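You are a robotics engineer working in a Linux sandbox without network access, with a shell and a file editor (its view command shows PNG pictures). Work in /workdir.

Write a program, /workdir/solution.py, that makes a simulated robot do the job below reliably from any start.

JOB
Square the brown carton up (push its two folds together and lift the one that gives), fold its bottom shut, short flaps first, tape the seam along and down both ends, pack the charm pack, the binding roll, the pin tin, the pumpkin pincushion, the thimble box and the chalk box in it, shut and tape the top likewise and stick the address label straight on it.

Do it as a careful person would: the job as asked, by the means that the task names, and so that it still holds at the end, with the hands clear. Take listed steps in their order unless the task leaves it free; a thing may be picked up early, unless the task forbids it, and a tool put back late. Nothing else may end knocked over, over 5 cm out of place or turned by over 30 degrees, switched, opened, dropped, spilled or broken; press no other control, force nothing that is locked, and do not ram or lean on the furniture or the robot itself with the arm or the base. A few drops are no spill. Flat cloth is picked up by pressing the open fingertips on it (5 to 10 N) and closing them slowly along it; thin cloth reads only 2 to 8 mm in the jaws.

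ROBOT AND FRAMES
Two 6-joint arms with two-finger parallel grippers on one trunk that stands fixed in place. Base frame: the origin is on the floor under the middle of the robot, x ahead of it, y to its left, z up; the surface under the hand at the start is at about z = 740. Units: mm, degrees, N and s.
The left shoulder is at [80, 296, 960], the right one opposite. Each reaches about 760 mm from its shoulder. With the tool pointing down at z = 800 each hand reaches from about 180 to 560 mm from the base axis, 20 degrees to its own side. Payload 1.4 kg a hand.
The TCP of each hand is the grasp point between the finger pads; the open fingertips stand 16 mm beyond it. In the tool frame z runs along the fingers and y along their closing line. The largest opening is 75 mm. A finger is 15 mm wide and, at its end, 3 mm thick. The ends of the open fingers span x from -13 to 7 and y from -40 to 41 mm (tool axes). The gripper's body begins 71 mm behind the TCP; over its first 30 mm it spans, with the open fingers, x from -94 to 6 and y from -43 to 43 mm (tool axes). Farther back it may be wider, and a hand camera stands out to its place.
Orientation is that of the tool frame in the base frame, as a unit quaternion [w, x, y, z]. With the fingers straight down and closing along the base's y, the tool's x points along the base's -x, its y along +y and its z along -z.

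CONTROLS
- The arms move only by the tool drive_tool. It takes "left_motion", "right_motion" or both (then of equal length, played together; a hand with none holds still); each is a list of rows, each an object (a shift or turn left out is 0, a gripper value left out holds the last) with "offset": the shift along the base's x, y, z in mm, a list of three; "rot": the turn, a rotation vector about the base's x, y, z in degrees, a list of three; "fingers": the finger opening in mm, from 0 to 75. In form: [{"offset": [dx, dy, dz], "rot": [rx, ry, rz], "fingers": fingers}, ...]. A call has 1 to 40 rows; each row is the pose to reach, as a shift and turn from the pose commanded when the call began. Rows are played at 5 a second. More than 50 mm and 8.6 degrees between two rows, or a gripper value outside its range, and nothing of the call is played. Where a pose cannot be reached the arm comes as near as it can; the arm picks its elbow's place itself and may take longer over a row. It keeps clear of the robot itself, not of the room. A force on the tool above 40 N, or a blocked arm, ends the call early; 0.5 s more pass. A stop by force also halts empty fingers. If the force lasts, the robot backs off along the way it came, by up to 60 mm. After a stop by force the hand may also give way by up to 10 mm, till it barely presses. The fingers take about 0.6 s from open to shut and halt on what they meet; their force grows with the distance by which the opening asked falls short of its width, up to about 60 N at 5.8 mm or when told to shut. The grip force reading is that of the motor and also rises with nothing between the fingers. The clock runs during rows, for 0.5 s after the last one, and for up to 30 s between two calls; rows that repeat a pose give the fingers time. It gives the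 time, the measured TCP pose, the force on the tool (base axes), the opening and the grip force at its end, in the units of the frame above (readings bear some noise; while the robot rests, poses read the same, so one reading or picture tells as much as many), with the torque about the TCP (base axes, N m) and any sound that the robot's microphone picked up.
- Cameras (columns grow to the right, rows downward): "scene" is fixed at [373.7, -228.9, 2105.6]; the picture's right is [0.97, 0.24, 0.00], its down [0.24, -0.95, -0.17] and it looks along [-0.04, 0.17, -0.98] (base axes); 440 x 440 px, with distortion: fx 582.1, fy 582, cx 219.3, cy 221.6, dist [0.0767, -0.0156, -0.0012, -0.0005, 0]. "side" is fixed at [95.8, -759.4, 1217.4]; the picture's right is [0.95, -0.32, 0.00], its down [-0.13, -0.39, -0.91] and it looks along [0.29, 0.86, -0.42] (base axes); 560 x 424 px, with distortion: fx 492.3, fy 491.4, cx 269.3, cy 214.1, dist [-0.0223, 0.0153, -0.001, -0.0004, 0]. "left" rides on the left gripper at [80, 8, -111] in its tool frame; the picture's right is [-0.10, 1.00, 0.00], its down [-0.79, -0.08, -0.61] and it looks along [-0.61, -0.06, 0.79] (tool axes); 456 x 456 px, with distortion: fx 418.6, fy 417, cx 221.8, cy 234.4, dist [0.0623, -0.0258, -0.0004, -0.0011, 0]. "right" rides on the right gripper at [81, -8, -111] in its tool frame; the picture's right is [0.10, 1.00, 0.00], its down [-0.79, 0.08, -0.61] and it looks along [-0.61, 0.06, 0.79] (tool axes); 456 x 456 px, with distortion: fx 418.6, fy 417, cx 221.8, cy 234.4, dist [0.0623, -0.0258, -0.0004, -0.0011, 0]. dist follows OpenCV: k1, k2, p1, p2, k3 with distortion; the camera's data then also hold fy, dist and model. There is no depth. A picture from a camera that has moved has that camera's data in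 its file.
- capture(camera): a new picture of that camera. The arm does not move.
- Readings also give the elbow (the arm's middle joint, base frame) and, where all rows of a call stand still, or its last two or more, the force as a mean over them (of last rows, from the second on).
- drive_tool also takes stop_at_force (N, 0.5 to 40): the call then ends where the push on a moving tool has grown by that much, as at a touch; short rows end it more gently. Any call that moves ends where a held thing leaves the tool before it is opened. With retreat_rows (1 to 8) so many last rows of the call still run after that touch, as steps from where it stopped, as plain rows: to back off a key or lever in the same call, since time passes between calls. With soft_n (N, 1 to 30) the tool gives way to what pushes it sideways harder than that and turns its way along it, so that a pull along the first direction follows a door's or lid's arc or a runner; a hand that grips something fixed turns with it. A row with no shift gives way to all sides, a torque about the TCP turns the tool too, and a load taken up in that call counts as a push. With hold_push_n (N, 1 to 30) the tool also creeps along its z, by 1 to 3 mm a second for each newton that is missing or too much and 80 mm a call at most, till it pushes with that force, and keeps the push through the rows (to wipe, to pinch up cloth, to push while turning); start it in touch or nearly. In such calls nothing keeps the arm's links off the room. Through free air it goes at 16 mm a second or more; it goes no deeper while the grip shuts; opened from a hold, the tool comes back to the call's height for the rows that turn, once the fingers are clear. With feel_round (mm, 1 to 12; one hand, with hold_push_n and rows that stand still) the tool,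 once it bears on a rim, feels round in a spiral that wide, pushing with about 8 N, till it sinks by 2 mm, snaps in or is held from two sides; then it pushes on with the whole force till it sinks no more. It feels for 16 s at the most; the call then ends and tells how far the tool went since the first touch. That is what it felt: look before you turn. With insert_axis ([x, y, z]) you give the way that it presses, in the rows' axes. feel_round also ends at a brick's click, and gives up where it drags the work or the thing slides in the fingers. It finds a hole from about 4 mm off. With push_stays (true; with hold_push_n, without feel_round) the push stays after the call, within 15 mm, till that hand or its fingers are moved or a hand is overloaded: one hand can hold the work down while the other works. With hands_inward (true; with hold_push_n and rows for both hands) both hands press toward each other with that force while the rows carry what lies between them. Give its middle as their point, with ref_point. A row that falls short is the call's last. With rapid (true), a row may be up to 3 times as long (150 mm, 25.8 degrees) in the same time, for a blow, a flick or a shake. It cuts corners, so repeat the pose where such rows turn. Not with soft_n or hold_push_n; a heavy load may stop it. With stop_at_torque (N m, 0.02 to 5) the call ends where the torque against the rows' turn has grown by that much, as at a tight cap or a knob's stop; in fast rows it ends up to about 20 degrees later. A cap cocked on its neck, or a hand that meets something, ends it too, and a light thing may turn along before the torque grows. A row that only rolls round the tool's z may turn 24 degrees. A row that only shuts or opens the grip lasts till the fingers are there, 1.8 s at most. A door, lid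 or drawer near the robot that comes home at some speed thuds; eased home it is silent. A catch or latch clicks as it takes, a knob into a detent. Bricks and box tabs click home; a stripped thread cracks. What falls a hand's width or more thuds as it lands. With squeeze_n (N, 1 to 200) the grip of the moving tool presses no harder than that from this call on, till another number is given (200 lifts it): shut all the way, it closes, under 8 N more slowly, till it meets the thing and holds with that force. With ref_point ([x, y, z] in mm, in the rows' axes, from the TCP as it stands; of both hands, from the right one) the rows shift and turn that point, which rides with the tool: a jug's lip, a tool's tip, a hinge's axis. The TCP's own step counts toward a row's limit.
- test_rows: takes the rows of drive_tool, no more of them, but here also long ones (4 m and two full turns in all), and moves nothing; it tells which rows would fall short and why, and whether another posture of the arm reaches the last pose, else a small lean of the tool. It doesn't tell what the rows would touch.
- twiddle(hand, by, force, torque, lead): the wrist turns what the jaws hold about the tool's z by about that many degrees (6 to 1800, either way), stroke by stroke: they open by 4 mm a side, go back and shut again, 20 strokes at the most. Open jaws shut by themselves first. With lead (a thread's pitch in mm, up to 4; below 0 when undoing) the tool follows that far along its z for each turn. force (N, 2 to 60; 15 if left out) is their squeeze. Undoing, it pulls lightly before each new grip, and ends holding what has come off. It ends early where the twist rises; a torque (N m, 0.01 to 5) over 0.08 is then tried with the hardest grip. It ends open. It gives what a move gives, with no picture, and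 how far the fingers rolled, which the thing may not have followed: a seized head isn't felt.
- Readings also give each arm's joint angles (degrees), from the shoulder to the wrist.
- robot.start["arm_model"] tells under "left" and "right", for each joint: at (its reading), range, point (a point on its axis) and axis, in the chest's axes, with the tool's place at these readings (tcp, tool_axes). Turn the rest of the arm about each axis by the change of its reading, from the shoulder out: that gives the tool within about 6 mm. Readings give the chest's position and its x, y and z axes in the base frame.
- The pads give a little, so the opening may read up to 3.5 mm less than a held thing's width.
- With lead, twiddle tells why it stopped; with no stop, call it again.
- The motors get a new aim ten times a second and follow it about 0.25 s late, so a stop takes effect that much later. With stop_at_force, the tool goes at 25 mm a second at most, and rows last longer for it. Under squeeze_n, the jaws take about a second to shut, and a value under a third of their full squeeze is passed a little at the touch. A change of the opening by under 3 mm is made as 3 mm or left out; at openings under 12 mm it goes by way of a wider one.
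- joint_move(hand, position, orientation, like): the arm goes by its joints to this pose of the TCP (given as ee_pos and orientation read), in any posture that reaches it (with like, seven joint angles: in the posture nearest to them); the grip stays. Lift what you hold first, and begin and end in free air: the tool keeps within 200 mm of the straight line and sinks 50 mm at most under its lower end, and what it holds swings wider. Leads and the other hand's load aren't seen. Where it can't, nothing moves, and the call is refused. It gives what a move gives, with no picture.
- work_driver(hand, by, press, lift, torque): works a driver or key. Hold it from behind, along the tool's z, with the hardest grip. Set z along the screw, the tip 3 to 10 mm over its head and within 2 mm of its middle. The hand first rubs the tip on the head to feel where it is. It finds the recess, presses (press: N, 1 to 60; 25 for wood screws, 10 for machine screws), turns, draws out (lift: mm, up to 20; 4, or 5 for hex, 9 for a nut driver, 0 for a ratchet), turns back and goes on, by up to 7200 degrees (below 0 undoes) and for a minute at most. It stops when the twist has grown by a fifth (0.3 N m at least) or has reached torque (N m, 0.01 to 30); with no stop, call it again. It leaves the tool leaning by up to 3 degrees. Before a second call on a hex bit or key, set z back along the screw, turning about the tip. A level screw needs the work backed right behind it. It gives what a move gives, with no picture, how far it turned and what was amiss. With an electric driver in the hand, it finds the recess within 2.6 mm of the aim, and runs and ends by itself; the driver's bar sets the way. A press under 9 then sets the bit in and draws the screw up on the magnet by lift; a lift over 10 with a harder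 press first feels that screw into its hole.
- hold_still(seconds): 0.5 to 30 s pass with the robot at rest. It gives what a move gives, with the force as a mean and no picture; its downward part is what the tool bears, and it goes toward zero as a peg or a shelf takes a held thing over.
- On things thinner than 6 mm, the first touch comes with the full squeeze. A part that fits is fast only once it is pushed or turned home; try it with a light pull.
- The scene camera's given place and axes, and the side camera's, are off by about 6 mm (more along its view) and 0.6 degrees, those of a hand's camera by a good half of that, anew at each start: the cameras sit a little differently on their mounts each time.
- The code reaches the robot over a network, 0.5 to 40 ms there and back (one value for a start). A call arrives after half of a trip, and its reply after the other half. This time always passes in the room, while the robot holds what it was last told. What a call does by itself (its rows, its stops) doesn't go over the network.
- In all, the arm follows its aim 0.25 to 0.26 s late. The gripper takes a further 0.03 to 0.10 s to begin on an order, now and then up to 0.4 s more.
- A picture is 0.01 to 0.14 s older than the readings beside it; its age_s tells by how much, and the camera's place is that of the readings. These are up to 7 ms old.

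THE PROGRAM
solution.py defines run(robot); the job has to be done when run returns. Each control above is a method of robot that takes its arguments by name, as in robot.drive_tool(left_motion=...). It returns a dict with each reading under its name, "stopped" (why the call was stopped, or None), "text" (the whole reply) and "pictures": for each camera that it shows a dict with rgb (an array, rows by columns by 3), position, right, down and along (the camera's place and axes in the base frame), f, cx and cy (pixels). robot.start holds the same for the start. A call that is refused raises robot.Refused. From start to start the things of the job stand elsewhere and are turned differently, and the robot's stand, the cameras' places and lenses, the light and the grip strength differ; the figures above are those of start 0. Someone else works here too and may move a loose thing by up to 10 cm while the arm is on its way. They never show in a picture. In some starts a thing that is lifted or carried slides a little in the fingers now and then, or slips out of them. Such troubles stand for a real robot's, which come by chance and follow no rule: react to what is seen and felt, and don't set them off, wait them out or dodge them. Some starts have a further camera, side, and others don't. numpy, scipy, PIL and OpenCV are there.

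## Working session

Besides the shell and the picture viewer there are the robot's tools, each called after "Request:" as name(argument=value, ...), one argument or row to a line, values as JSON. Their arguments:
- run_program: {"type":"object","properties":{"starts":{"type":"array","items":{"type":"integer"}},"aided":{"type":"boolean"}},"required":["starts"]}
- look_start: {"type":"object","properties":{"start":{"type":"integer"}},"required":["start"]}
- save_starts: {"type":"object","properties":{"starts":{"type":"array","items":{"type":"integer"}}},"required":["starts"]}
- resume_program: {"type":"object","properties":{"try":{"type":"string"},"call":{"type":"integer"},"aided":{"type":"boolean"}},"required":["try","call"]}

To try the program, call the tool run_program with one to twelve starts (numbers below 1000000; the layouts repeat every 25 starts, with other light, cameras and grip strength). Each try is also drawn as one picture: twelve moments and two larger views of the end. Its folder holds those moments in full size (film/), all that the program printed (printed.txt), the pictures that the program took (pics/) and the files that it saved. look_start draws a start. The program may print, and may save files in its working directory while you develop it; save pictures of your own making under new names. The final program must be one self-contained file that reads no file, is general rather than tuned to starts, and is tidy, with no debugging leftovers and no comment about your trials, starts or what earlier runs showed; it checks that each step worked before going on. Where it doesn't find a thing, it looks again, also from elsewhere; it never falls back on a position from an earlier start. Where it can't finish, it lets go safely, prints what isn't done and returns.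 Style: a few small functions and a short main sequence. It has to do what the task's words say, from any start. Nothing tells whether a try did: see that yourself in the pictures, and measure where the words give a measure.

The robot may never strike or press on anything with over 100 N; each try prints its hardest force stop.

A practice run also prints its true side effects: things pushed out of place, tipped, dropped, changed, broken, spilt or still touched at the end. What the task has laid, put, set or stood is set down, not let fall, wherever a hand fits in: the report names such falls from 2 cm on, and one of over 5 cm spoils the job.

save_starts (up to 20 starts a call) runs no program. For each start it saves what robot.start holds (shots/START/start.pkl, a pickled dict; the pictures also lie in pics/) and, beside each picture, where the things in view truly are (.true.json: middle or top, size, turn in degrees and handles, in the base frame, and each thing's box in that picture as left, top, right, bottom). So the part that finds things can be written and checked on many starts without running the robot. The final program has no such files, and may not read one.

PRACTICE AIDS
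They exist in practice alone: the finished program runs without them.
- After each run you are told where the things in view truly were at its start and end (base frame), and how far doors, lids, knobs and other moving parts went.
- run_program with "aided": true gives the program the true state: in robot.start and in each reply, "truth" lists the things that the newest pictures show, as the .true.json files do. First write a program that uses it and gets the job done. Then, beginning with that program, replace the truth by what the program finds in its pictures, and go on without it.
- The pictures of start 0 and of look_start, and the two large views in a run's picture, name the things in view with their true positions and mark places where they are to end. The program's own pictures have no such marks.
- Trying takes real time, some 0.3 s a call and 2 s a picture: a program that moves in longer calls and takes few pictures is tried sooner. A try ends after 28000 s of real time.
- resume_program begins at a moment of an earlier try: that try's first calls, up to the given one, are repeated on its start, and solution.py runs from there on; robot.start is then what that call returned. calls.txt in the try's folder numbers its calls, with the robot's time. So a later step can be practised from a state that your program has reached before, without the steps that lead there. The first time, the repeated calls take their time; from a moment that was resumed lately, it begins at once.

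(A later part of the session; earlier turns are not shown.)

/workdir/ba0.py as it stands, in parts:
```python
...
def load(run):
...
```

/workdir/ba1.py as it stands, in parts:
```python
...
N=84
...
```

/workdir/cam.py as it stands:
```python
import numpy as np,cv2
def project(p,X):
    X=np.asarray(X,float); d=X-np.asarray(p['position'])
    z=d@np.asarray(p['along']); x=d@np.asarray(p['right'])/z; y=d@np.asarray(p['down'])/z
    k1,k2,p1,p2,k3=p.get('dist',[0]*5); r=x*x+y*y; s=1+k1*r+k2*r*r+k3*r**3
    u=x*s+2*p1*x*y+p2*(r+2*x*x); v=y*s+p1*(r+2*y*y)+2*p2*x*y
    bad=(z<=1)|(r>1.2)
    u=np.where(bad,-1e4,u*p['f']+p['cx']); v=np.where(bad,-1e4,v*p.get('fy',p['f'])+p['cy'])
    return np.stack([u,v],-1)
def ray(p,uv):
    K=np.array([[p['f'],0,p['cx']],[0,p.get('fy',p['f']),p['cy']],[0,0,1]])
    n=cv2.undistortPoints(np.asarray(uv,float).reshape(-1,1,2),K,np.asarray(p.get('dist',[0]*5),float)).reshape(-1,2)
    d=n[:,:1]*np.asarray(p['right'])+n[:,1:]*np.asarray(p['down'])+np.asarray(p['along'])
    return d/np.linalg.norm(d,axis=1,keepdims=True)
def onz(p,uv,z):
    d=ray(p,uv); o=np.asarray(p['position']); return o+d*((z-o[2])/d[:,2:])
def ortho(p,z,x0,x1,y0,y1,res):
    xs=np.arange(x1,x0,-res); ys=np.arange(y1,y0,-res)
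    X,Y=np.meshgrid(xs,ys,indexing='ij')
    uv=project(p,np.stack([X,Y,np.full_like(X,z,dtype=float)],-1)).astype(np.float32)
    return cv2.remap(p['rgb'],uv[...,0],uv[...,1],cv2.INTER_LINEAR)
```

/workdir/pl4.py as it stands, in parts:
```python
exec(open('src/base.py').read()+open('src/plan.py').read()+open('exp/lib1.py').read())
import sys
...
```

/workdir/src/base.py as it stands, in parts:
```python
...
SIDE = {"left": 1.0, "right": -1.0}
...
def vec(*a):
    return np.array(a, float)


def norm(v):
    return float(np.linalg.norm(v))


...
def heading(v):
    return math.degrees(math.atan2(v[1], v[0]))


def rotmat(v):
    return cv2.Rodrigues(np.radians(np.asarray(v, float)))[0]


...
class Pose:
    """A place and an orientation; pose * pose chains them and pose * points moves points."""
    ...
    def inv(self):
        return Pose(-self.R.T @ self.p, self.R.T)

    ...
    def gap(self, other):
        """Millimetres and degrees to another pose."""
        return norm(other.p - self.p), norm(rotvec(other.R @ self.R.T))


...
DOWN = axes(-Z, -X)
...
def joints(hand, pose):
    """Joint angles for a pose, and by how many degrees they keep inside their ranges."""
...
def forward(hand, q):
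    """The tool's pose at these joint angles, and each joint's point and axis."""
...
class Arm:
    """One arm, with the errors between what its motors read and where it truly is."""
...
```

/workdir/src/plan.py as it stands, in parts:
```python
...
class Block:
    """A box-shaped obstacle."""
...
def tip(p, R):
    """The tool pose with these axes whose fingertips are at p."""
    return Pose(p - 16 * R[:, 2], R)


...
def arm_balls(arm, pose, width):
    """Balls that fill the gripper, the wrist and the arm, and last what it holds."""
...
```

```bash
cd /workdir; ./lg | cut -c1-220
```

```text
runs/056_start0/
  #176 drive_tool None ['heard: rip']
start [   3.1 -107.7  -37. ] [-0. -4. -4.]
up [  -1.5 -103.8   -0.5] [ 0. -2. -5.]
corner [  4.6 -95.1  18.5] [-0. -0. -4.]
  #179 drive_tool None ['heard: snap, rip']
  #180 drive_tool None ['heard: rip, rip']
#181 mid l [328 1 928] e[1 -1 3] F[0 1 14] w28 | r [375 -123 1122] e[1 -3 3] F[0 -2 2] w22 carton[ 292 -105  861] y-69 t90
mid [  2.4 -14.4  16.3] [-1. -2.  2.]
#184 free l [327 1 951] e[-1 0 -4] F[0 0 0] w28 | r [375 -123 1122] e[1 -3 3] F[-1 -2 2] w22 
free [  2.3 -14.   16.4] [-1. -1.  2.]
6.4962187090659995 [56. 70.  3.] [-0.4 -0.8 -0.5] [-0.5  0.7 -0.6]
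#189 held l [387 21 924] e[-1 2 0] F[0 1 18] w0 | r [375 -122 1121] e[1 -2 2] F[0 -2 2] w22 
held [  2.5 -13.6  16.3] [-1. -1.  2.]
  #190 drive_tool None ['heard: rip, rip, rip, rip']
#191 end l [387 20 924] e[-1 1 0] F[0 0 19] w0 | r [304 65 1113] e[3 -5 4] F[0 -2 3] w22 
end [ 2.  85.8 18. ] [-0. -2.  3.]
  #193 drive_tool None ['right hand out of reach, approached as far as the arm can: row 7 (row 7: the arm would meet the other arm; short by 4.0 mm and 1.0 degrees)']
#195 corner l [387 20 924] e[-1 1 0] F[1 0 18] w0 | r [288 104 1096] e[-1 2 -6] F[0 1 -1] w22 
corner [ -0.1 111.6   8. ] [ 1.  1. -1.]
#197 wall l [386 21 923] e[-2 2 0] F[0 -1 19] w0 | r [269 153 1058] e[1 -5 17] F[-2 4 1] w22 carton[ 291 -105  861] y-69 t90
wall [ -1.5 103.7  14.7] [-0.  5.  1.]
#199 down l [386 21 923] e[-1 2 0] F[2 -3 19] w0 | r [263 161 1045] e[-5 4 45] F[-4 8 9] w22 
down [  6.1 105.3  12.6] [-1.  9.  9.]
cut-45 [ 12.5 105.1  12.6] [-1. 11. 10.]
  #201 drive_tool None ['heard: rip, snap']
cut-35 [ 10.2 110.8 -21.2] [1. 8. 5.]
  #203 drive_tool None ['right hand out of reach, approached as far as the arm can: row 9 (row 9: the arm would meet the other arm; short by 14.0 mm and 0.0 degrees)', 'the left forearm leant on something, up to 4 N']
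#205 off l [387 19 926] e[-1 0 2] F[0 0 12] w0 | r [281 121 1070] e[-1 0 -13] F[0 -2 -4] w22 carton[ 291 -105  861] y-68 t90 LB=89 RB=89
off [-10.1 125.2 -15.6] [-1. -2. -4.]
  #206 drive_tool None ['heard: rip, snap']
#209  l [387 20 960] e[-1 1 -4] F[-1 0 -2] w0 | r [448 -314 1158] e[-1 2 3] F[0 1 -4] w22 carton[ 291 -106  861] y-68 t90
#211  l [259 80 980] e[0 1 -1] F[2 -1 1] w0 | r [448 -314 1158] e[-1 2 3] F[0 1 -3] w22 
```

```bash
cd /workdir; ./crop '*_side' 130 0 300 290 1 5 1; cp v/a.png v/b.png; ./crop '*_left' 0 0 456 456 1 1 1
```

```text
Traceback (most recent call last):
  File "/workdir/./crop", line 11, in <module>
    cv2.imwrite('v/a.png',np.vstack([np.hstack(o[i:i+c]) for i in range(0,len(o),c)]))
                          ~~~~~~~~~^^^^^^^^^^^^^^^^^^^^^^^^^^^^^^^^^^^^^^^^^^^^^^^^^^
ValueError: need at least one array to concatenate
```

View /workdir/v/b.png

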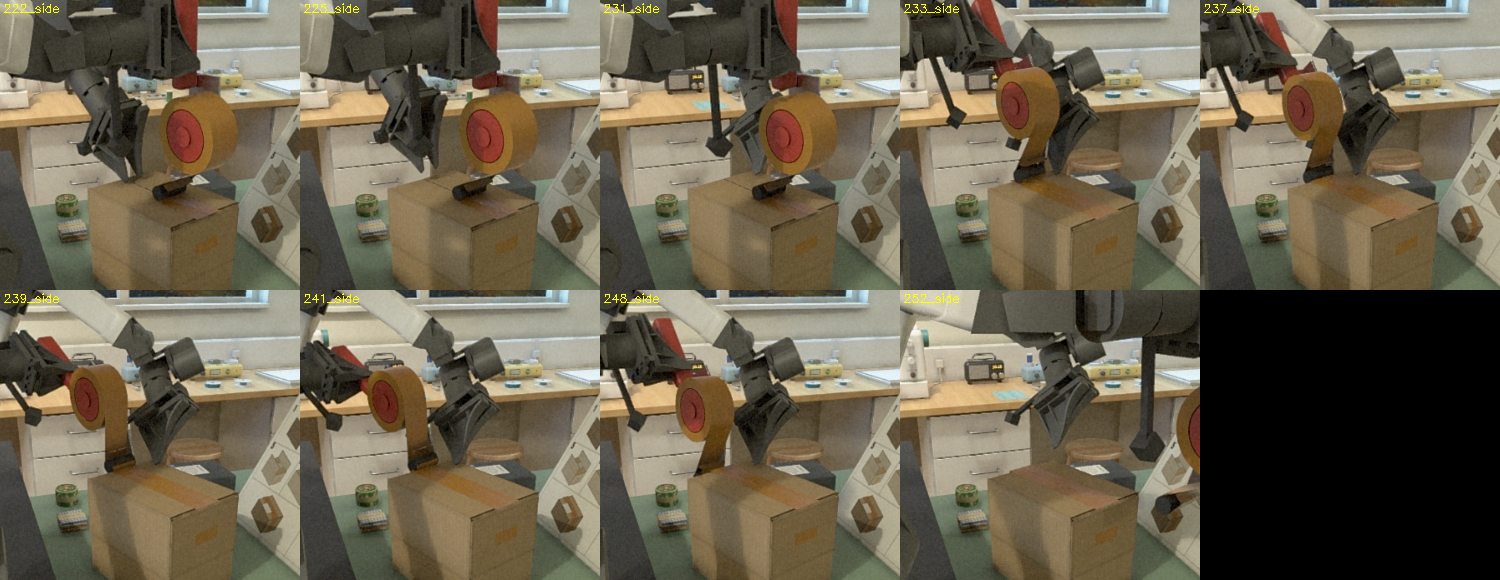

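View /workdir/v/a.png

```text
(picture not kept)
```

```bash
cd /workdir
cat ba0.py ba1.py; cat src/dev0.py | head -60; ls runs | grep 004; ls src_old; cat shots/3/pics/000_scene.json; python3 - <<'E'
import pickle,numpy as np
np.set_printoptions(precision=2,suppress=True)
for s in range(25):
    S=pickle.load(open(f'shots/{s}/start.pkl','rb')); p=S['pictures']['scene']; l=S['pictures']['left']
    print(s,np.array(p['position'],int),np.array(p['along']),p['rgb'].shape[:2],int(p['f']),l['rgb'].shape[:2],int(l['f']),'side' in S['pictures'],np.array(S['left_ee_pos'],int),np.array(S['right_ee_pos'],int))
E
```

```text
import pickle,sys,time,os,numpy as np,cv2
exec(open('src/base.py').read())
from cam import *
from scipy.optimize import least_squares
np.set_printoptions(precision=2,suppress=True,linewidth=170)
def load(run):
    L=pickle.load(open(f'runs/{run}/log.pkl','rb')); V=[];last=None;hist=[]
    for r in L:
        if 'left_ee_pos' in r: last=r; hist.append(r)
        for c,p in r['pictures'].items():
            p=dict(p); p['name']=c; p['truth']=r.get('truth')
            if c in SIDE:
                w,x,y,z=last[c+'_orientation']
                p['q']=np.delete(last[c+'_joint angles'],2)
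                p['dq']=p['q']-np.delete(hist[-2][c+'_joint angles'],2)
                p['tcp']=(np.array(last[c+'_ee_pos']),Rotation.from_quat([x,y,z,w]).as_matrix())
            V.append(p)
    return V
def mask(c,shape):
    m=np.full(shape[:2],255,np.uint8)
    if c in SIDE:
        cv2.fillPoly(m,[np.array([[0,230],[80,140],[140,160],[140,365],[295,365],[295,160],[350,150],[456,250],[456,456],[0,456]])],0)
    return m
def feats(p):
    s=cv2.SIFT_create(contrastThreshold=0.015)
    k,d=s.detectAndCompute(cv2.cvtColor(p['rgb'],cv2.COLOR_RGB2GRAY),mask(p['name'],p['rgb'].shape))
    p['uv']=np.array([a.pt for a in k])-.25; p['des']=np.sqrt(d/d.sum(1,keepdims=True)); p['ray']=ray(p,p['uv'])
def tri(o1,d1,o2,d2):
    n=np.cross(d1,d2); nn=(n*n).sum(-1)+1e-12; b=o2-o1
    t1=(np.cross(b,d2)*n).sum(-1)/nn; t2=(np.cross(b,d1)*n).sum(-1)/nn
    return t1,t2
def epi(o1,d1,o2,d2):
    b=o2-o1; e1=np.cross(b,d1); e2=np.cross(b,d2)
    return (e1*d2).sum(-1)/np.sqrt((e1*e1).sum(-1)+(e2*e2).sum(-1))*420
def matches(V):
    M=[]
    for i,a in enumerate(V):
        for j,b in enumerate(V[:i]):
            S=a['des']@b['des'].T
            if min(S.shape)<3: continue
            k=S.argmax(1); P=np.sqrt(np.maximum(2-2*np.sort(S,1)[:,-2:],0))
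            ok=(P[:,1]<.75*P[:,0])&(S.argmax(0)[k]==np.arange(len(k)))&(P[:,1]<.5)
            ok&=abs(epi(a['position'],a['ray'],b['position'],b['ray'][k]))<50
            if ok.sum()>=5: M+=[(i,m,j,k[m]) for m in np.where(ok)[0]]
    return np.array(M)
def grav(h,q):
    p,R,A=forward(h,q)
    ms=[(1,1.3,(A[1][0]+A[2][0])/2),(2,0.9,(A[2][0]+A[3][0])/2),(3,.45,A[4][0]),(4,.35,A[4][0]+20*R[:,2]),(5,.6,A[4][0]+80*R[:,2])]
    return np.array([sum(np.cross(c-A[j][0],-Z*m*9.81e-3)@A[j][1] for k,m,c in ms if k>=j) for j in range(6)])
if __name__=='__main__':
  V=load(sys.argv[1])
  for p in V:
    feats(p)
    if 'q' in p: p['fk']=forward(p['name'],p['q'])[:2]; p['g']=grav(p['name'],p['q'])
  M=matches(V); print(len(V),len(M),[len(p['uv']) for p in V])
  D1=np.array([V[i]['ray'][m] for i,m,j,k in M]);D2=np.array([V[j]['ray'][k] for i,m,j,k in M])
  def poses(x):
    O=[];RR=[]
    for p in V:
        if p['name'] in SIDE:
            a=x[:24] if p['name']=='left' else x[24:48]
            p0,R0=p['fk']; p1,R1,_=forward(p['name'],p['q']+a[:6]+a[12:18]*p['g']+a[18:24]*np.sign(p['dq']))
            O.append(p1+R1@(R0.T@(p['position']-p0)+a[6:9])); RR.append(R1@rotmat(a[9:12])@R0.T)
        else:
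            a=x[48:54] if p['name']=='scene' else x[54:60]
            O.append(p['position']+a[:3]);RR.append(rotmat(a[3:]))
    return np.array(O),np.array(RR)
  def res(x):
    O,R=poses(x)
    return epi(O[M[:,0]],np.einsum('nij,nj->ni',R[M[:,0]],D1),O[M[:,2]],np.einsum('nij,nj->ni',R[M[:,2]],D2))
  x=np.zeros(60)
  for g,b in ((1e-4,1e-4),(1,1e-4),(1,.3)):
    sig=np.array(([3]*6+[3]*3+[.4]*3+[g*.2]*3+[g]*3+[b]*6)*2+([6]*3+[.6]*3)*2)
    for sc in ([20,20,10,10,5,5,3,3] if g<.1 else [])+[2,2,1,1,1,1]:
        r=res(x); J=np.stack([(res(x+np.eye(60)[i]*1e-3)-r)/1e-3 for i in range(60)],1)
        w=1/(1+(r/sc)**2)**2/sc**2
        H=J.T@(J*w[:,None])+np.diag(1/sig**2); x=x-np.linalg.solve(H,J.T@(w*r)+x/sig**2)
    r=res(x); print('median',np.median(abs(r)),'inl1',np.mean(abs(r)<1),'inl3',np.mean(abs(r)<3))
    print(x.reshape(5,12))
  print('sd');print(np.sqrt(np.diag(np.linalg.inv(H))).reshape(5,12))
  O,R=poses(x)
  for p,o,Rm in zip(V,O,R):
    p['position']=o
    for k in('right','down','along'):p[k]=Rm@p[k]
  pickle.dump((V,x),open(f'runs/{sys.argv[1]}/cal.pkl','wb'))
  print([round(float(np.median(abs(r[((M[:,0]==i)|(M[:,2]==i))&(abs(r)<6)]))),1) for i in range(len(V))])
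from ba0 import *
run=sys.argv[1]
V=load(run)
for p in V:
    feats(p)
    if 'q' in p:
        p['q']=joints(p['name'],*p['tcp'])[0]*.5+p['q']*.5
        p['fk']=forward(p['name'],p['q'])[:2]; p['g']=grav(p['name'],p['q'])
M=matches(V)
D1=np.array([V[i]['ray'][m] for i,m,j,k in M]);D2=np.array([V[j]['ray'][k] for i,m,j,k in M])
N=84
def poses(x,tc=None):
    O=[];RR=[]
    for p in V:
        if p['name'] in SIDE:
            a=x[:36] if p['name']=='left' else x[36:72]
            p0,R0=p['fk']; p1,R1,A=forward(p['name'],p['q']+a[:6]+a[12:18]*p['g']+a[18:24]*np.sign(p['dq']))
            for k in range(3): p1=p1+a[30+k]*unit(A[k+2][0]-A[k+1][0])
            B=rotmat(a[27:30]); p1=A[0][0]+B@(p1-A[0][0])+a[24:27]; R1=B@R1
            if tc is not None: tc.append((p0,p1-p0))
            O.append(p1+R1@(R0.T@(p['position']-p0)+a[6:9])); RR.append(R1@rotmat(a[9:12])@R0.T)
        else:
            a=x[72:78] if p['name']=='scene' else x[78:84]
            O.append(p['position']+a[:3]);RR.append(rotmat(a[3:]))
    return np.array(O),np.array(RR)
def res(x):
    O,R=poses(x)
    return epi(O[M[:,0]],np.einsum('nij,nj->ni',R[M[:,0]],D1),O[M[:,2]],np.einsum('nij,nj->ni',R[M[:,2]],D2))
x=np.zeros(N)
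for t,l in ((1e-4,1e-4),(1,1e-4),(1,3)):
    sig=np.array(([3]*6+[3]*3+[.4]*3+[.2]*3+[1]*3+[.3]*6+[25]*3+[t,t,1e-4]+[l]*6)*2+([6]*3+[.6]*3)*2)
    for sc in ([20,20,10,10,5,5,3,3] if t<.1 else [])+[2,2,1,1,1,1]:
        r=res(x); J=np.stack([(res(x+np.eye(N)[i]*1e-3)-r)/1e-3 for i in range(N)],1)
        w=1/(1+(r/sc)**2)**2/sc**2
        H=J.T@(J*w[:,None])+np.diag(1/sig**2); x=x-np.linalg.solve(H,J.T@(w*r)+x/sig**2)
    r=res(x); print('median',np.median(abs(r)),'inl1',np.mean(abs(r)<1),'inl3',np.mean(abs(r)<3))
    print(x.reshape(7,12))
    if t<.1:
        tc=[];O,R=poses(x,tc);tc=np.array(tc)
        print('tcp err mean/sd',tc[:26,1].mean(0),tc[:26,1].std(0),tc[26:,1].mean(0),tc[26:,1].std(0))
        W=[]
        for p,o,Rm in zip(V,O,R):
            p=dict(p);p['position']=o
            for k in('right','down','along'):p[k]=Rm@p[k]
            W.append(p)
        pickle.dump((W,x),open(f'runs/{run}/cal.pkl','wb'))

import pickle
class Rig:
    def __init__(s, robot):
        s.robot = robot; s.take(robot.start)
        s.cmd = {h: s.pose(h) for h in SIDE}
        s.log = []
    def take(s, r):
        s.r = r; return r
    def pose(s, h):
        w, x, y, z = s.r[h + "_orientation"]
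        return np.array(s.r[h + "_ee_pos"], float), Rotation.from_quat([x, y, z, w]).as_matrix()
    def go(s, speed=40, **kw):
        goals = {h: kw.pop(h) for h in SIDE if h in kw}
        n = 1
        for h, g in goals.items():
            p0, R0 = s.cmd[h]
            n = max(n, math.ceil(np.linalg.norm(g[0] - p0) / speed), math.ceil(np.linalg.norm(rotvec(g[1] @ R0.T)) / 8))
            print('  ik', h, np.round(joints(h, g[0], g[1])[0]), round(joints(h, g[0], g[1])[1]))
        for h, g in goals.items():
            p0, R0 = s.cmd[h]
            rows = [dict(offset=list((g[0] - p0) * k / n), rot=list(rotvec(g[1] @ R0.T) * k / n)) for k in range(1, n + 1)]
            if len(g) > 2: rows[0]['fingers'] = g[2]
            kw[h + "_motion"] = rows
            s.cmd[h] = g[:2]
        s.take(s.robot.drive_tool(**kw))
        for h in goals:
            p, R = s.pose(h)
            print(h, 'err', np.round(p - s.cmd[h][0], 1), np.round(rotvec(R @ s.cmd[h][1].T), 1), 'F', s.r[h + '_wrist_force'], s.r[h + '_joint angles'], s.r['stopped'])
        s.log.append(s.r)
        return s.r
    def snap(s, c):
        r = s.robot.capture(camera=c); s.log.append(r); return r
    def save(s):
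        pickle.dump(s.log, open('log.pkl', 'wb'))
CAM = {"left": (vec(80, 8, -111), vec(-.61, -.06, .79)), "right": (vec(81, -8, -111), vec(-.61, .06, .79))}
def view(h, target, R, dist):
    return target - R @ (CAM[h][0] + CAM[h][1] * dist), R
def jgo(g, h, p, R, fingers=None):
    p0, R0 = g.pose(h)
    q0 = joints(h, p0, R0)[0]; q1 = joints(h, p, R)[0]
    for n in range(2, 200):
        P = [forward(h, q0 + (q1 - q0) * k / n)[:2] for k in range(n + 1)]
        if all(np.linalg.norm(a[0] - b[0]) < 45 and np.linalg.norm(rotvec(a[1] @ b[1].T)) < 8.2 for a, b in zip(P, P[1:])): break
    P.append(P[-1])
    for i in range(0, len(P) - 1, 40):
        rows = [dict(offset=list(b[0] - P[i][0]), rot=list(rotvec(b[1] @ P[i][1].T))) for b in P[i + 1:i + 41]]
        if fingers is not None: rows[0]['fingers'] = fingers
        g.take(g.robot.drive_tool(**{h + '_motion': rows})); g.log.append(g.r)
    g.cmd[h] = (p, R)
    pm, Rm = g.pose(h)
    print(h, 'err', np.round(pm - p, 1), np.round(rotvec(Rm @ R.T), 1), g.r['stopped'], 'minz', round(min(a[0][2] for a in P)), [k for k in g.r if 'short' in k])
004_start0
004_start13
base.py
dev.py
dev0.py
plan.py
{"position": [583.0, -49.9, 1778.9], "right": [-0.7633, 0.6461, 0.0], "down": [0.6368, 0.7523, -0.1691], "along": [-0.1092, -0.129, -0.9856], "f": 342.2, "cx": 219.3, "cy": 221.6, "fy": 342.2, "dist": [0.0767, -0.0156, -0.0012, -0.0005, 0], "model": "radial", "age_s": 0.125}0 [ 373 -228 2105] [-0.04  0.17 -0.98] (440, 440) 582 (456, 456) 418 True [313 241 955] [270 -19 954]
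1 [ 207  341 2082] [ 0.21 -0.27 -0.94] (440, 440) 573 (456, 456) 418 True [ 280  181 1008] [259 -83 990]
2 [ 340 -251 1755] [ 0.18  0.14 -0.97] (440, 440) 344 (456, 456) 418 True [315 106 955] [ 297 -151  976]
3 [ 583  -49 1778] [-0.11 -0.13 -0.99] (440, 440) 342 (456, 456) 418 True [313 113 955] [ 333 -212  955]
4 [ 408  138 1848] [-0.05 -0.16 -0.99] (440, 440) 441 (456, 456) 418 True [263 456 992] [ 315 -105  955]
5 [ 379   99 1885] [-0.03 -0.26 -0.97] (440, 440) 541 (456, 456) 418 True [302 397 955] [ 304 -251 1012]
6 [ 700   -3 1753] [-0.22 -0.11 -0.97] (440, 440) 405 (456, 456) 418 True [355 167 955] [ 354 -171  954]
7 [ 112   62 1773] [ 0.19  0.   -0.98] (440, 440) 415 (456, 456) 418 True [300 298 976] [272 -12 954]
8 [ 343  122 1813] [ 0.11 -0.16 -0.98] (440, 440) 406 (456, 456) 418 True [256 471 979] [ 316 -106  955]
9 [ 133   74 2050] [ 0.23 -0.2  -0.95] (440, 440) 582 (456, 456) 418 True [323  79 956] [ 322 -281 1023]
10 [ 186  237 1806] [ 0.2  -0.34 -0.92] (440, 440) 504 (456, 456) 418 True [277 438 955] [ 302 -141  999]
11 [ 132  -45 1821] [ 0.16  0.04 -0.99] (440, 440) 324 (456, 456) 418 True [ 279  438 1004] [ 321 -228 1009]
12 [  60 -107 2078] [ 0.26 -0.01 -0.97] (440, 440) 582 (456, 456) 418 True [313 117 976] [ 338 -203  955]
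13 [ 657  -49 1757] [-0.19  0.14 -0.97] (440, 440) 342 (456, 456) 418 True [314 241 956] [272 -26 990]
14 [ 290  111 2170] [ 0.03 -0.15 -0.99] (440, 440) 582 (456, 456) 418 True [ 272  447 1010] [ 309 -123  955]
15 [ 222   72 1850] [ 0.22 -0.14 -0.96] (440, 440) 405 (456, 456) 418 True [299 401 953] [ 371 -324  955]
16 [ 250  129 1875] [ 0.19 -0.18 -0.97] (440, 440) 342 (456, 456) 418 True [282 432 954] [ 330 -214  981]
17 [ 461  185 1832] [-0.12 -0.29 -0.95] (440, 440) 394 (456, 456) 418 True [300 402 953] [ 273 -191 1025]
18 [ 150  180 1828] [ 0.14 -0.24 -0.96] (440, 440) 359 (456, 456) 418 True [293 412 976] [ 334 -286  955]
19 [ -68  -35 2097] [ 0.33  0.05 -0.94] (440, 440) 581 (456, 456) 418 True [374 252 955] [269 -47 988]
20 [ 496  -81 2134] [-0.07  0.06 -1.  ] (440, 440) 491 (456, 456) 418 True [333 210 996] [ 255  -94 1007]
21 [ 150   64 1725] [ 0.28 -0.18 -0.94] (440, 440) 416 (456, 456) 418 True [325  77 955] [ 317 -234 1026]
22 [ 577   -5 1851] [-0.1   0.03 -0.99] (440, 440) 389 (456, 456) 418 True [ 277  436 1006] [ 279 -182 1023]
23 [ 513   53 1815] [-0.13  0.05 -0.99] (440, 440) 344 (456, 456) 418 True [ 258  470 1019] [ 255  -92 1013]
24 [ 543  129 1746] [-0.12 -0.16 -0.98] (440, 440) 359 (456, 456) 418 True [333 208 954] [322 -89 955]
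```

```bash
cd /workdir; python3 - <<'E'
import pickle,numpy as np,cv2
from cam import *
o=[];o2=[]
for s in (3,11,13,16):
    P=pickle.load(open(f'shots/{s}/start.pkl','rb'))['pictures']
    im=ortho(P['scene'],750,-100,1300,-1200,500,4)[:,:,::-1]; o.append(im)
    o2.append(cv2.resize(P['side']['rgb'][:,:,::-1],(im.shape[1],322),interpolation=cv2.INTER_AREA))
im=np.vstack([np.hstack(o),np.hstack(o2)]); cv2.imwrite('v/a.png',(255*(im/255)**.7).astype('uint8'))
E
```

```text
(no output)
```

View /workdir/v/a.png

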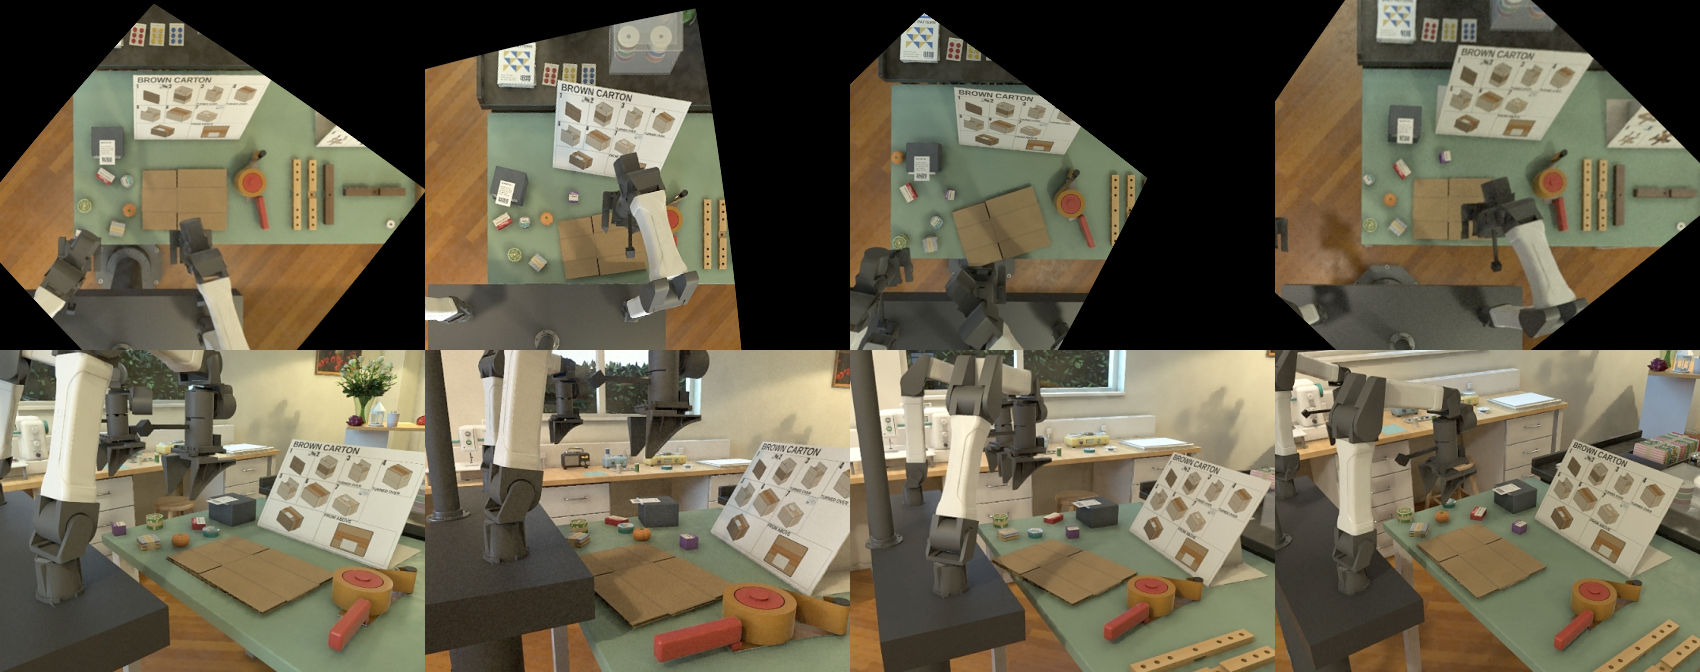

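```bash
cd /workdir; python3 - <<'E'
import pickle,numpy as np,cv2,itertools
from cam import *
o=[]
def box(im,p,lo,hi,c):
    V=np.array(list(itertools.product(*zip(lo,hi))),float)
    for a,b in itertools.combinations(V,2):
        if (a!=b).sum()==1:
            uv=project(p,np.linspace(a,b,60))
            for q in uv: 
                if abs(q).max()<2000: cv2.circle(im,tuple(q.round().astype(int)),0,c)
for s,c in ((3,'side'),(11,'side'),(16,'side'),(3,'scene'),(11,'scene'),(19,'scene')):
    p=pickle.load(open(f'shots/{s}/start.pkl','rb'))['pictures'][c]
    im=(255*(p['rgb'][:,:,::-1]/255)**.6).astype('uint8').copy()
    box(im,p,(-150,-400,843),(150,400,893),(0,255,255))
    z=np.zeros((440,560,3),'uint8'); z[:im.shape[0],:im.shape[1]]=im; o.append(z)
cv2.imwrite('v/a.png',np.vstack([np.hstack(o[:3]),np.hstack(o[3:])]))
E
```

```text
(no output)
```

View /workdir/v/a.png

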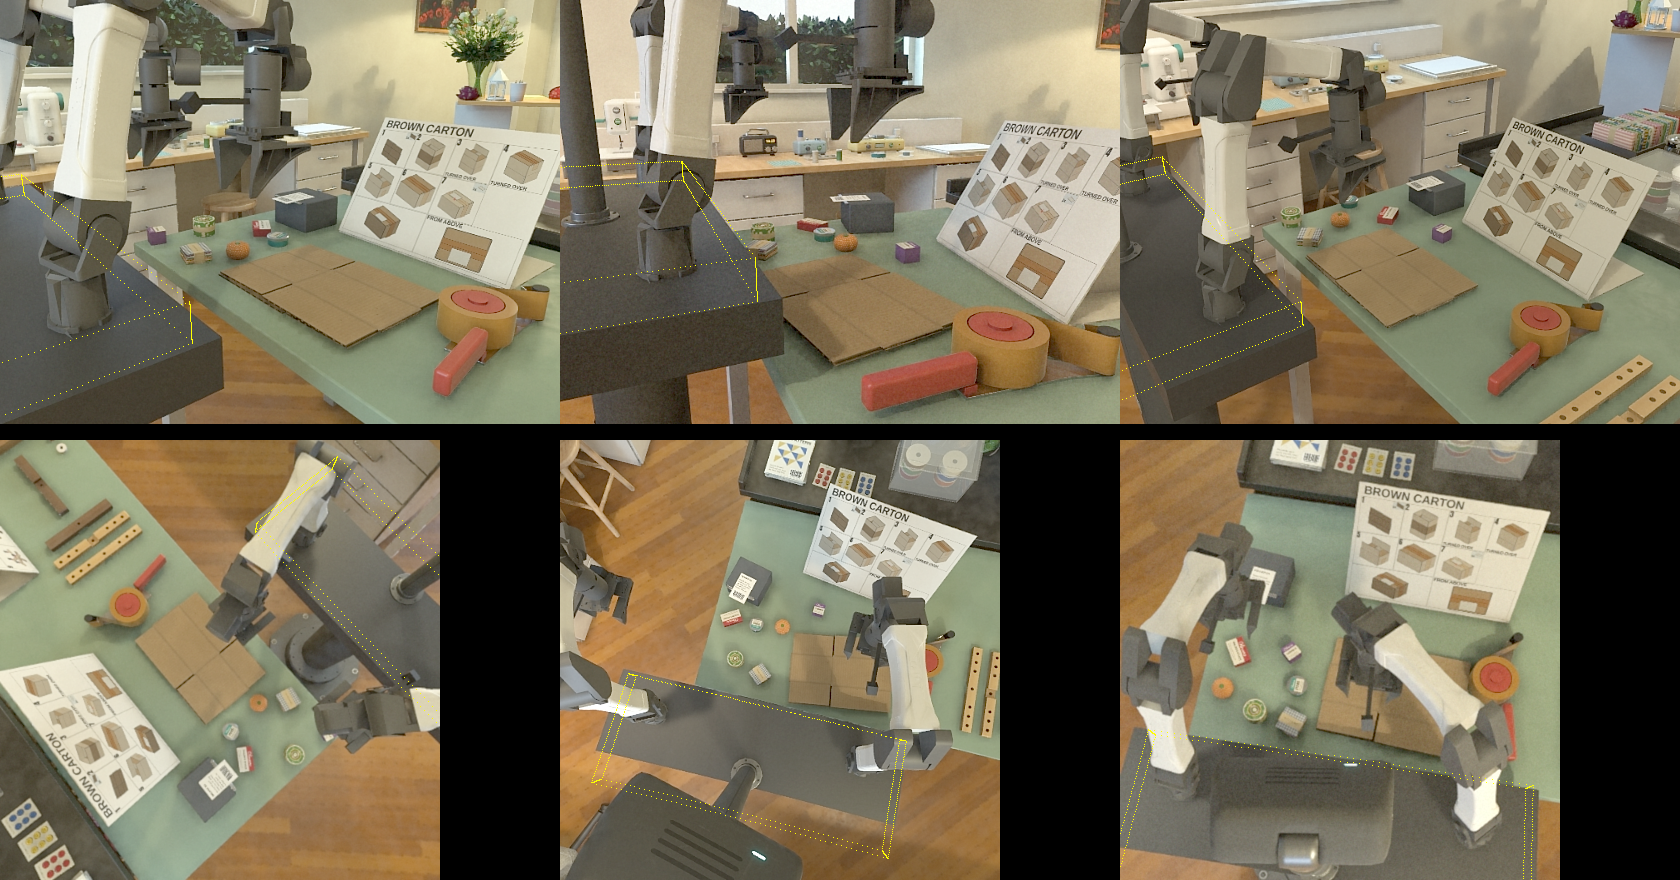

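```bash
cd /workdir; python3 - <<'E'
s=open('src/plan.py').read()
a=s.index('BODY = '); b=s.index('\n',a)
s=s[:a]+'''BODY = [Block(Pose(p), size) for p, size in (((55, 300, 930), (115, 115, 140)), ((55, -300, 930), (115, 115, 140)),
                                             ((40, 0, 845), (260, 860, 80)), ((0, 0, 1300), (100, 100, 900)))]'''+s[b:]
open('src/plan.py','w').write(s)
E
cat > pl5.py <<'E'
exec(open('src/base.py').read()+open('src/plan.py').read())
np.set_printoptions(precision=2,suppress=True)
rng=np.random.default_rng(1)
def camera(h,T):
    s=SIDE[h]; R=np.column_stack([(-.1*s,1,0),(-.79,-.08*s,-.61),(-.61,-.06*s,.79)]); return T*Pose((80,8*s,-111),R)
# synthetic features for a middling layout
pts=np.vstack([np.c_[rng.uniform(300,560,40),rng.uniform(-350,0,40),np.full(40,750)],np.c_[rng.uniform(280,620,50),rng.uniform(0,250,50),rng.uniform(750,800,50)],
  np.c_[rng.uniform(300,620,25),rng.uniform(-700,-400,25),np.full(25,760)],[(660+.57*t,y,740+.82*t) for t,y in zip(rng.uniform(20,280,130),rng.uniform(-450,-20,130))]])
def tool(h,q,x): return forward(h,q+x[:6])[0]+x[6:9]
def uv(h,q,x):
    C=camera(h,tool(h,q,x)); T=tool(h,q,x); C=Pose(C.p+T.R@x[9:12],T.R@rotmat(x[12:15])@T.R.T@C.R)
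    P=C.inv()*((pts-(450,-100,740))*(1+x[15]/100)+(450,-100,740)); return P[:,:2]/P[:,2:]*418,P[:,2]
E=np.eye(16)*1e-3; sig=vec(.5,.5,.5,3,3,3,15,15,15,3,3,3,.35,.35,.35,10)
for h in SIDE:
    A=Arm(h); C=[]
    while len(C)<700:
        q=np.round(rng.uniform((-30,-30,50,-70,35,-100),(70,60,150,80,145,100))/5)*5
        T=forward(h,q)[0]
        if norm(joints(h,T)[0]-q)>1: continue
        p,r=arm_balls(A,T,75)
        if (p[:,2]-r).min()<885 or (p[:,0]+r).max()>570 or (p[:,1]*SIDE[h]-r).min()<25 or gap(A,T,75,[])<30: continue
        u,z=uv(h,q,0*sig); ok=(z>50)&(abs(u).max(1)<220)&((u[:,1]<-70)|((abs(u[:,0])<75)&(u[:,1]<120)))&(z<800)
        if ok.sum()<35: continue
        J=np.stack([((uv(h,q,e)[0]-u)[ok]).ravel()/1e-3 for e in E],1); H=J.T@J*.3
        # each view's joints carry their own error
        N=np.diag(1/vec(.05,.05,.05,.12,.12,.12)**2); H=H-H[:,:6]@np.linalg.solve(H[:6,:6]+N,H[:6])
        C.append((q,H,ok))
    W=[joints(h,tip(vec(420,y,z),rotmat(t*Z)@rotmat(-a*Y)@DOWN))[0] for y,z,t,a in(((-50,850,-60,55),(100,760,-30,20),(-50,750,-90,40)) if h=='left' else ((-200,850,30,30),(-400,760,0,0),(-200,1050,35,70)))]
    G=np.vstack([np.stack([((tool(h,q,e).p-(450,-100,740))/(1+e[15]/100)+(450,-100,740)-tool(h,q,0*e).p)/1e-3 for e in E],1) for q in W])
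    def cost(S):
        H=sum(C[i][1] for i in S)+np.diag(sig**-2.)
        return np.sqrt(np.trace(G@np.linalg.solve(H,G.T))/len(W))
    S=list(range(8))
    for it in range(4):
        for k in range(8): S[k]=min(range(len(C)),key=lambda i:cost(S[:k]+[i]+S[k+1:])+sum(1 for j in S[:k]+S[k+1:] if abs(C[j][0]-C[i][0]).max()<30))
    park=joints(h,Pose((230,480*SIDE[h],990),DOWN))[0]
    S=min(itertools.permutations(S),key=lambda S:np.abs(np.diff([park]+[C[i][0] for i in S]+[park],axis=0)).max(1).sum())
    print(h,cost(S))
    for i in S: c=camera(h,forward(h,C[i][0])[0]); print(tuple(int(v) for v in C[i][0]),c.p.round(),c.R[:,2],[int(o.sum()) for o in np.split(C[i][2],[40,90,115])])
E
time python3 pl5.py
```

```text
left 1.112153189250438
(20, 30, 80, 75, 50, 20) [ 298.  147. 1078.] [ 0.36 -0.55 -0.75] [32, 5, 3, 0]
(10, -10, 140, 10, 70, 80) [ 266.  129. 1025.] [ 0.77  0.15 -0.62] [0, 28, 0, 8]
(45, 0, 145, -25, 125, -75) [ 323.  223. 1012.] [ 0.61 -0.67 -0.41] [3, 7, 0, 76]
(20, 15, 125, -20, 55, -90) [517. 208. 978.] [-0.11 -0.97 -0.2 ] [9, 0, 7, 42]
(-25, -15, 145, 25, 35, -95) [305. 442. 924.] [ 0.31 -0.95 -0.01] [22, 34, 0, 67]
(-5, 15, 110, 40, 40, -100) [460. 370. 936.] [-0.06 -0.99 -0.1 ] [35, 20, 0, 73]
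(25, 30, 80, 60, 80, -70) [ 463.  231. 1008.] [-0.06 -0.77 -0.64] [26, 24, 0, 0]
(55, -25, 95, 70, 115, -100) [ 276.  222. 1302.] [ 0.12 -0.52 -0.85] [30, 29, 0, 56]
right 1.0467460806254434
(0, 35, 90, 80, 45, 20) [ 321. -236. 1055.] [ 0.26  0.45 -0.85] [19, 31, 0, 0]
(-30, -20, 140, 30, 45, 40) [ 206. -279. 1035.] [ 0.88 -0.15 -0.44] [11, 0, 0, 91]
(20, 20, 70, 75, 105, 85) [ 380.  -73. 1109.] [ 0.52 -0.65 -0.56] [9, 0, 0, 38]
(25, -10, 145, 5, 140, 75) [ 307. -148.  911.] [ 0.6  -0.79  0.09] [0, 0, 13, 32]
(35, -25, 145, 25, 70, -15) [ 181. -238.  947.] [ 0.43  0.88 -0.22] [8, 36, 0, 0]
(25, 30, 130, -60, 130, -80) [ 411. -280.  959.] [ 0.91  0.38 -0.13] [0, 0, 0, 62]
(35, -15, 130, 50, 145, -100) [ 313. -262. 1167.] [ 0.24 -0.21 -0.95] [7, 0, 15, 18]
(-30, 30, 85, 75, 45, -85) [ 349. -523.  942.] [ 0.47  0.87 -0.12] [27, 35, 0, 14]
real	0m22.247s
user	0m22.153s
sys	0m0.075s
```

```bash
cd /workdir; sed -i 's/if ok.sum()<35: continue/if ok.sum()<45 or camera(h,T).R[2,2]>-.5 or camera(h,T).p[2]<1040: continue/' pl5.py; time python3 pl5.py
```

```text
left 1.4273433081463966
(-25, 0, 135, 70, 40, 5) [ 149.  293. 1048.] [ 0.57 -0.41 -0.71] [29, 29, 2, 6]
(10, 30, 85, 80, 35, 25) [ 313.  183. 1103.] [ 0.3  -0.59 -0.75] [35, 4, 17, 0]
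(30, -25, 150, 10, 75, 95) [ 177.   77. 1043.] [ 0.76  0.01 -0.65] [15, 21, 0, 24]
(20, 10, 80, 65, 80, 80) [ 326.   67. 1170.] [ 0.64  0.24 -0.73] [1, 23, 0, 21]
(40, -20, 105, 75, 100, 25) [ 119.  205. 1122.] [ 0.83 -0.25 -0.5 ] [17, 46, 0, 29]
(25, 5, 130, -15, 90, -100) [ 460.  247. 1053.] [ 0.3  -0.79 -0.54] [9, 3, 1, 76]
(45, -10, 150, -10, 125, -95) [ 314.  233. 1054.] [ 0.46 -0.51 -0.72] [10, 20, 0, 20]
(25, 30, 60, 80, 95, -90) [ 500.  237. 1134.] [-0.15 -0.53 -0.84] [19, 31, 0, 0]
right 1.2301507556450122
(0, 30, 95, 75, 40, 40) [ 335. -210. 1082.] [ 0.21  0.38 -0.9 ] [18, 32, 0, 0]
(-25, -5, 135, 35, 35, 65) [ 260. -274. 1080.] [ 0.63  0.09 -0.77] [28, 0, 0, 26]
(10, -15, 125, 30, 100, 95) [ 337. -137. 1074.] [ 0.56 -0.65 -0.51] [7, 0, 5, 48]
(50, -25, 110, 75, 95, 60) [  68. -138. 1127.] [ 0.81  0.09 -0.58] [30, 27, 0, 33]
(30, 20, 115, 15, 145, -80) [ 392. -242. 1066.] [ 0.6  0.  -0.8] [1, 0, 2, 44]
(20, 0, 145, -20, 130, -95) [ 340. -336. 1052.] [ 0.72  0.21 -0.66] [0, 0, 2, 59]
(30, -20, 130, 30, 85, -80) [ 344. -272. 1065.] [ 0.1   0.84 -0.53] [12, 46, 0, 0]
(-20, 25, 60, 70, 75, -100) [ 461. -555. 1149.] [ 0.37  0.69 -0.62] [1, 3, 2, 81]
real	1m11.436s
user	1m10.849s
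sys	0m0.077s
```

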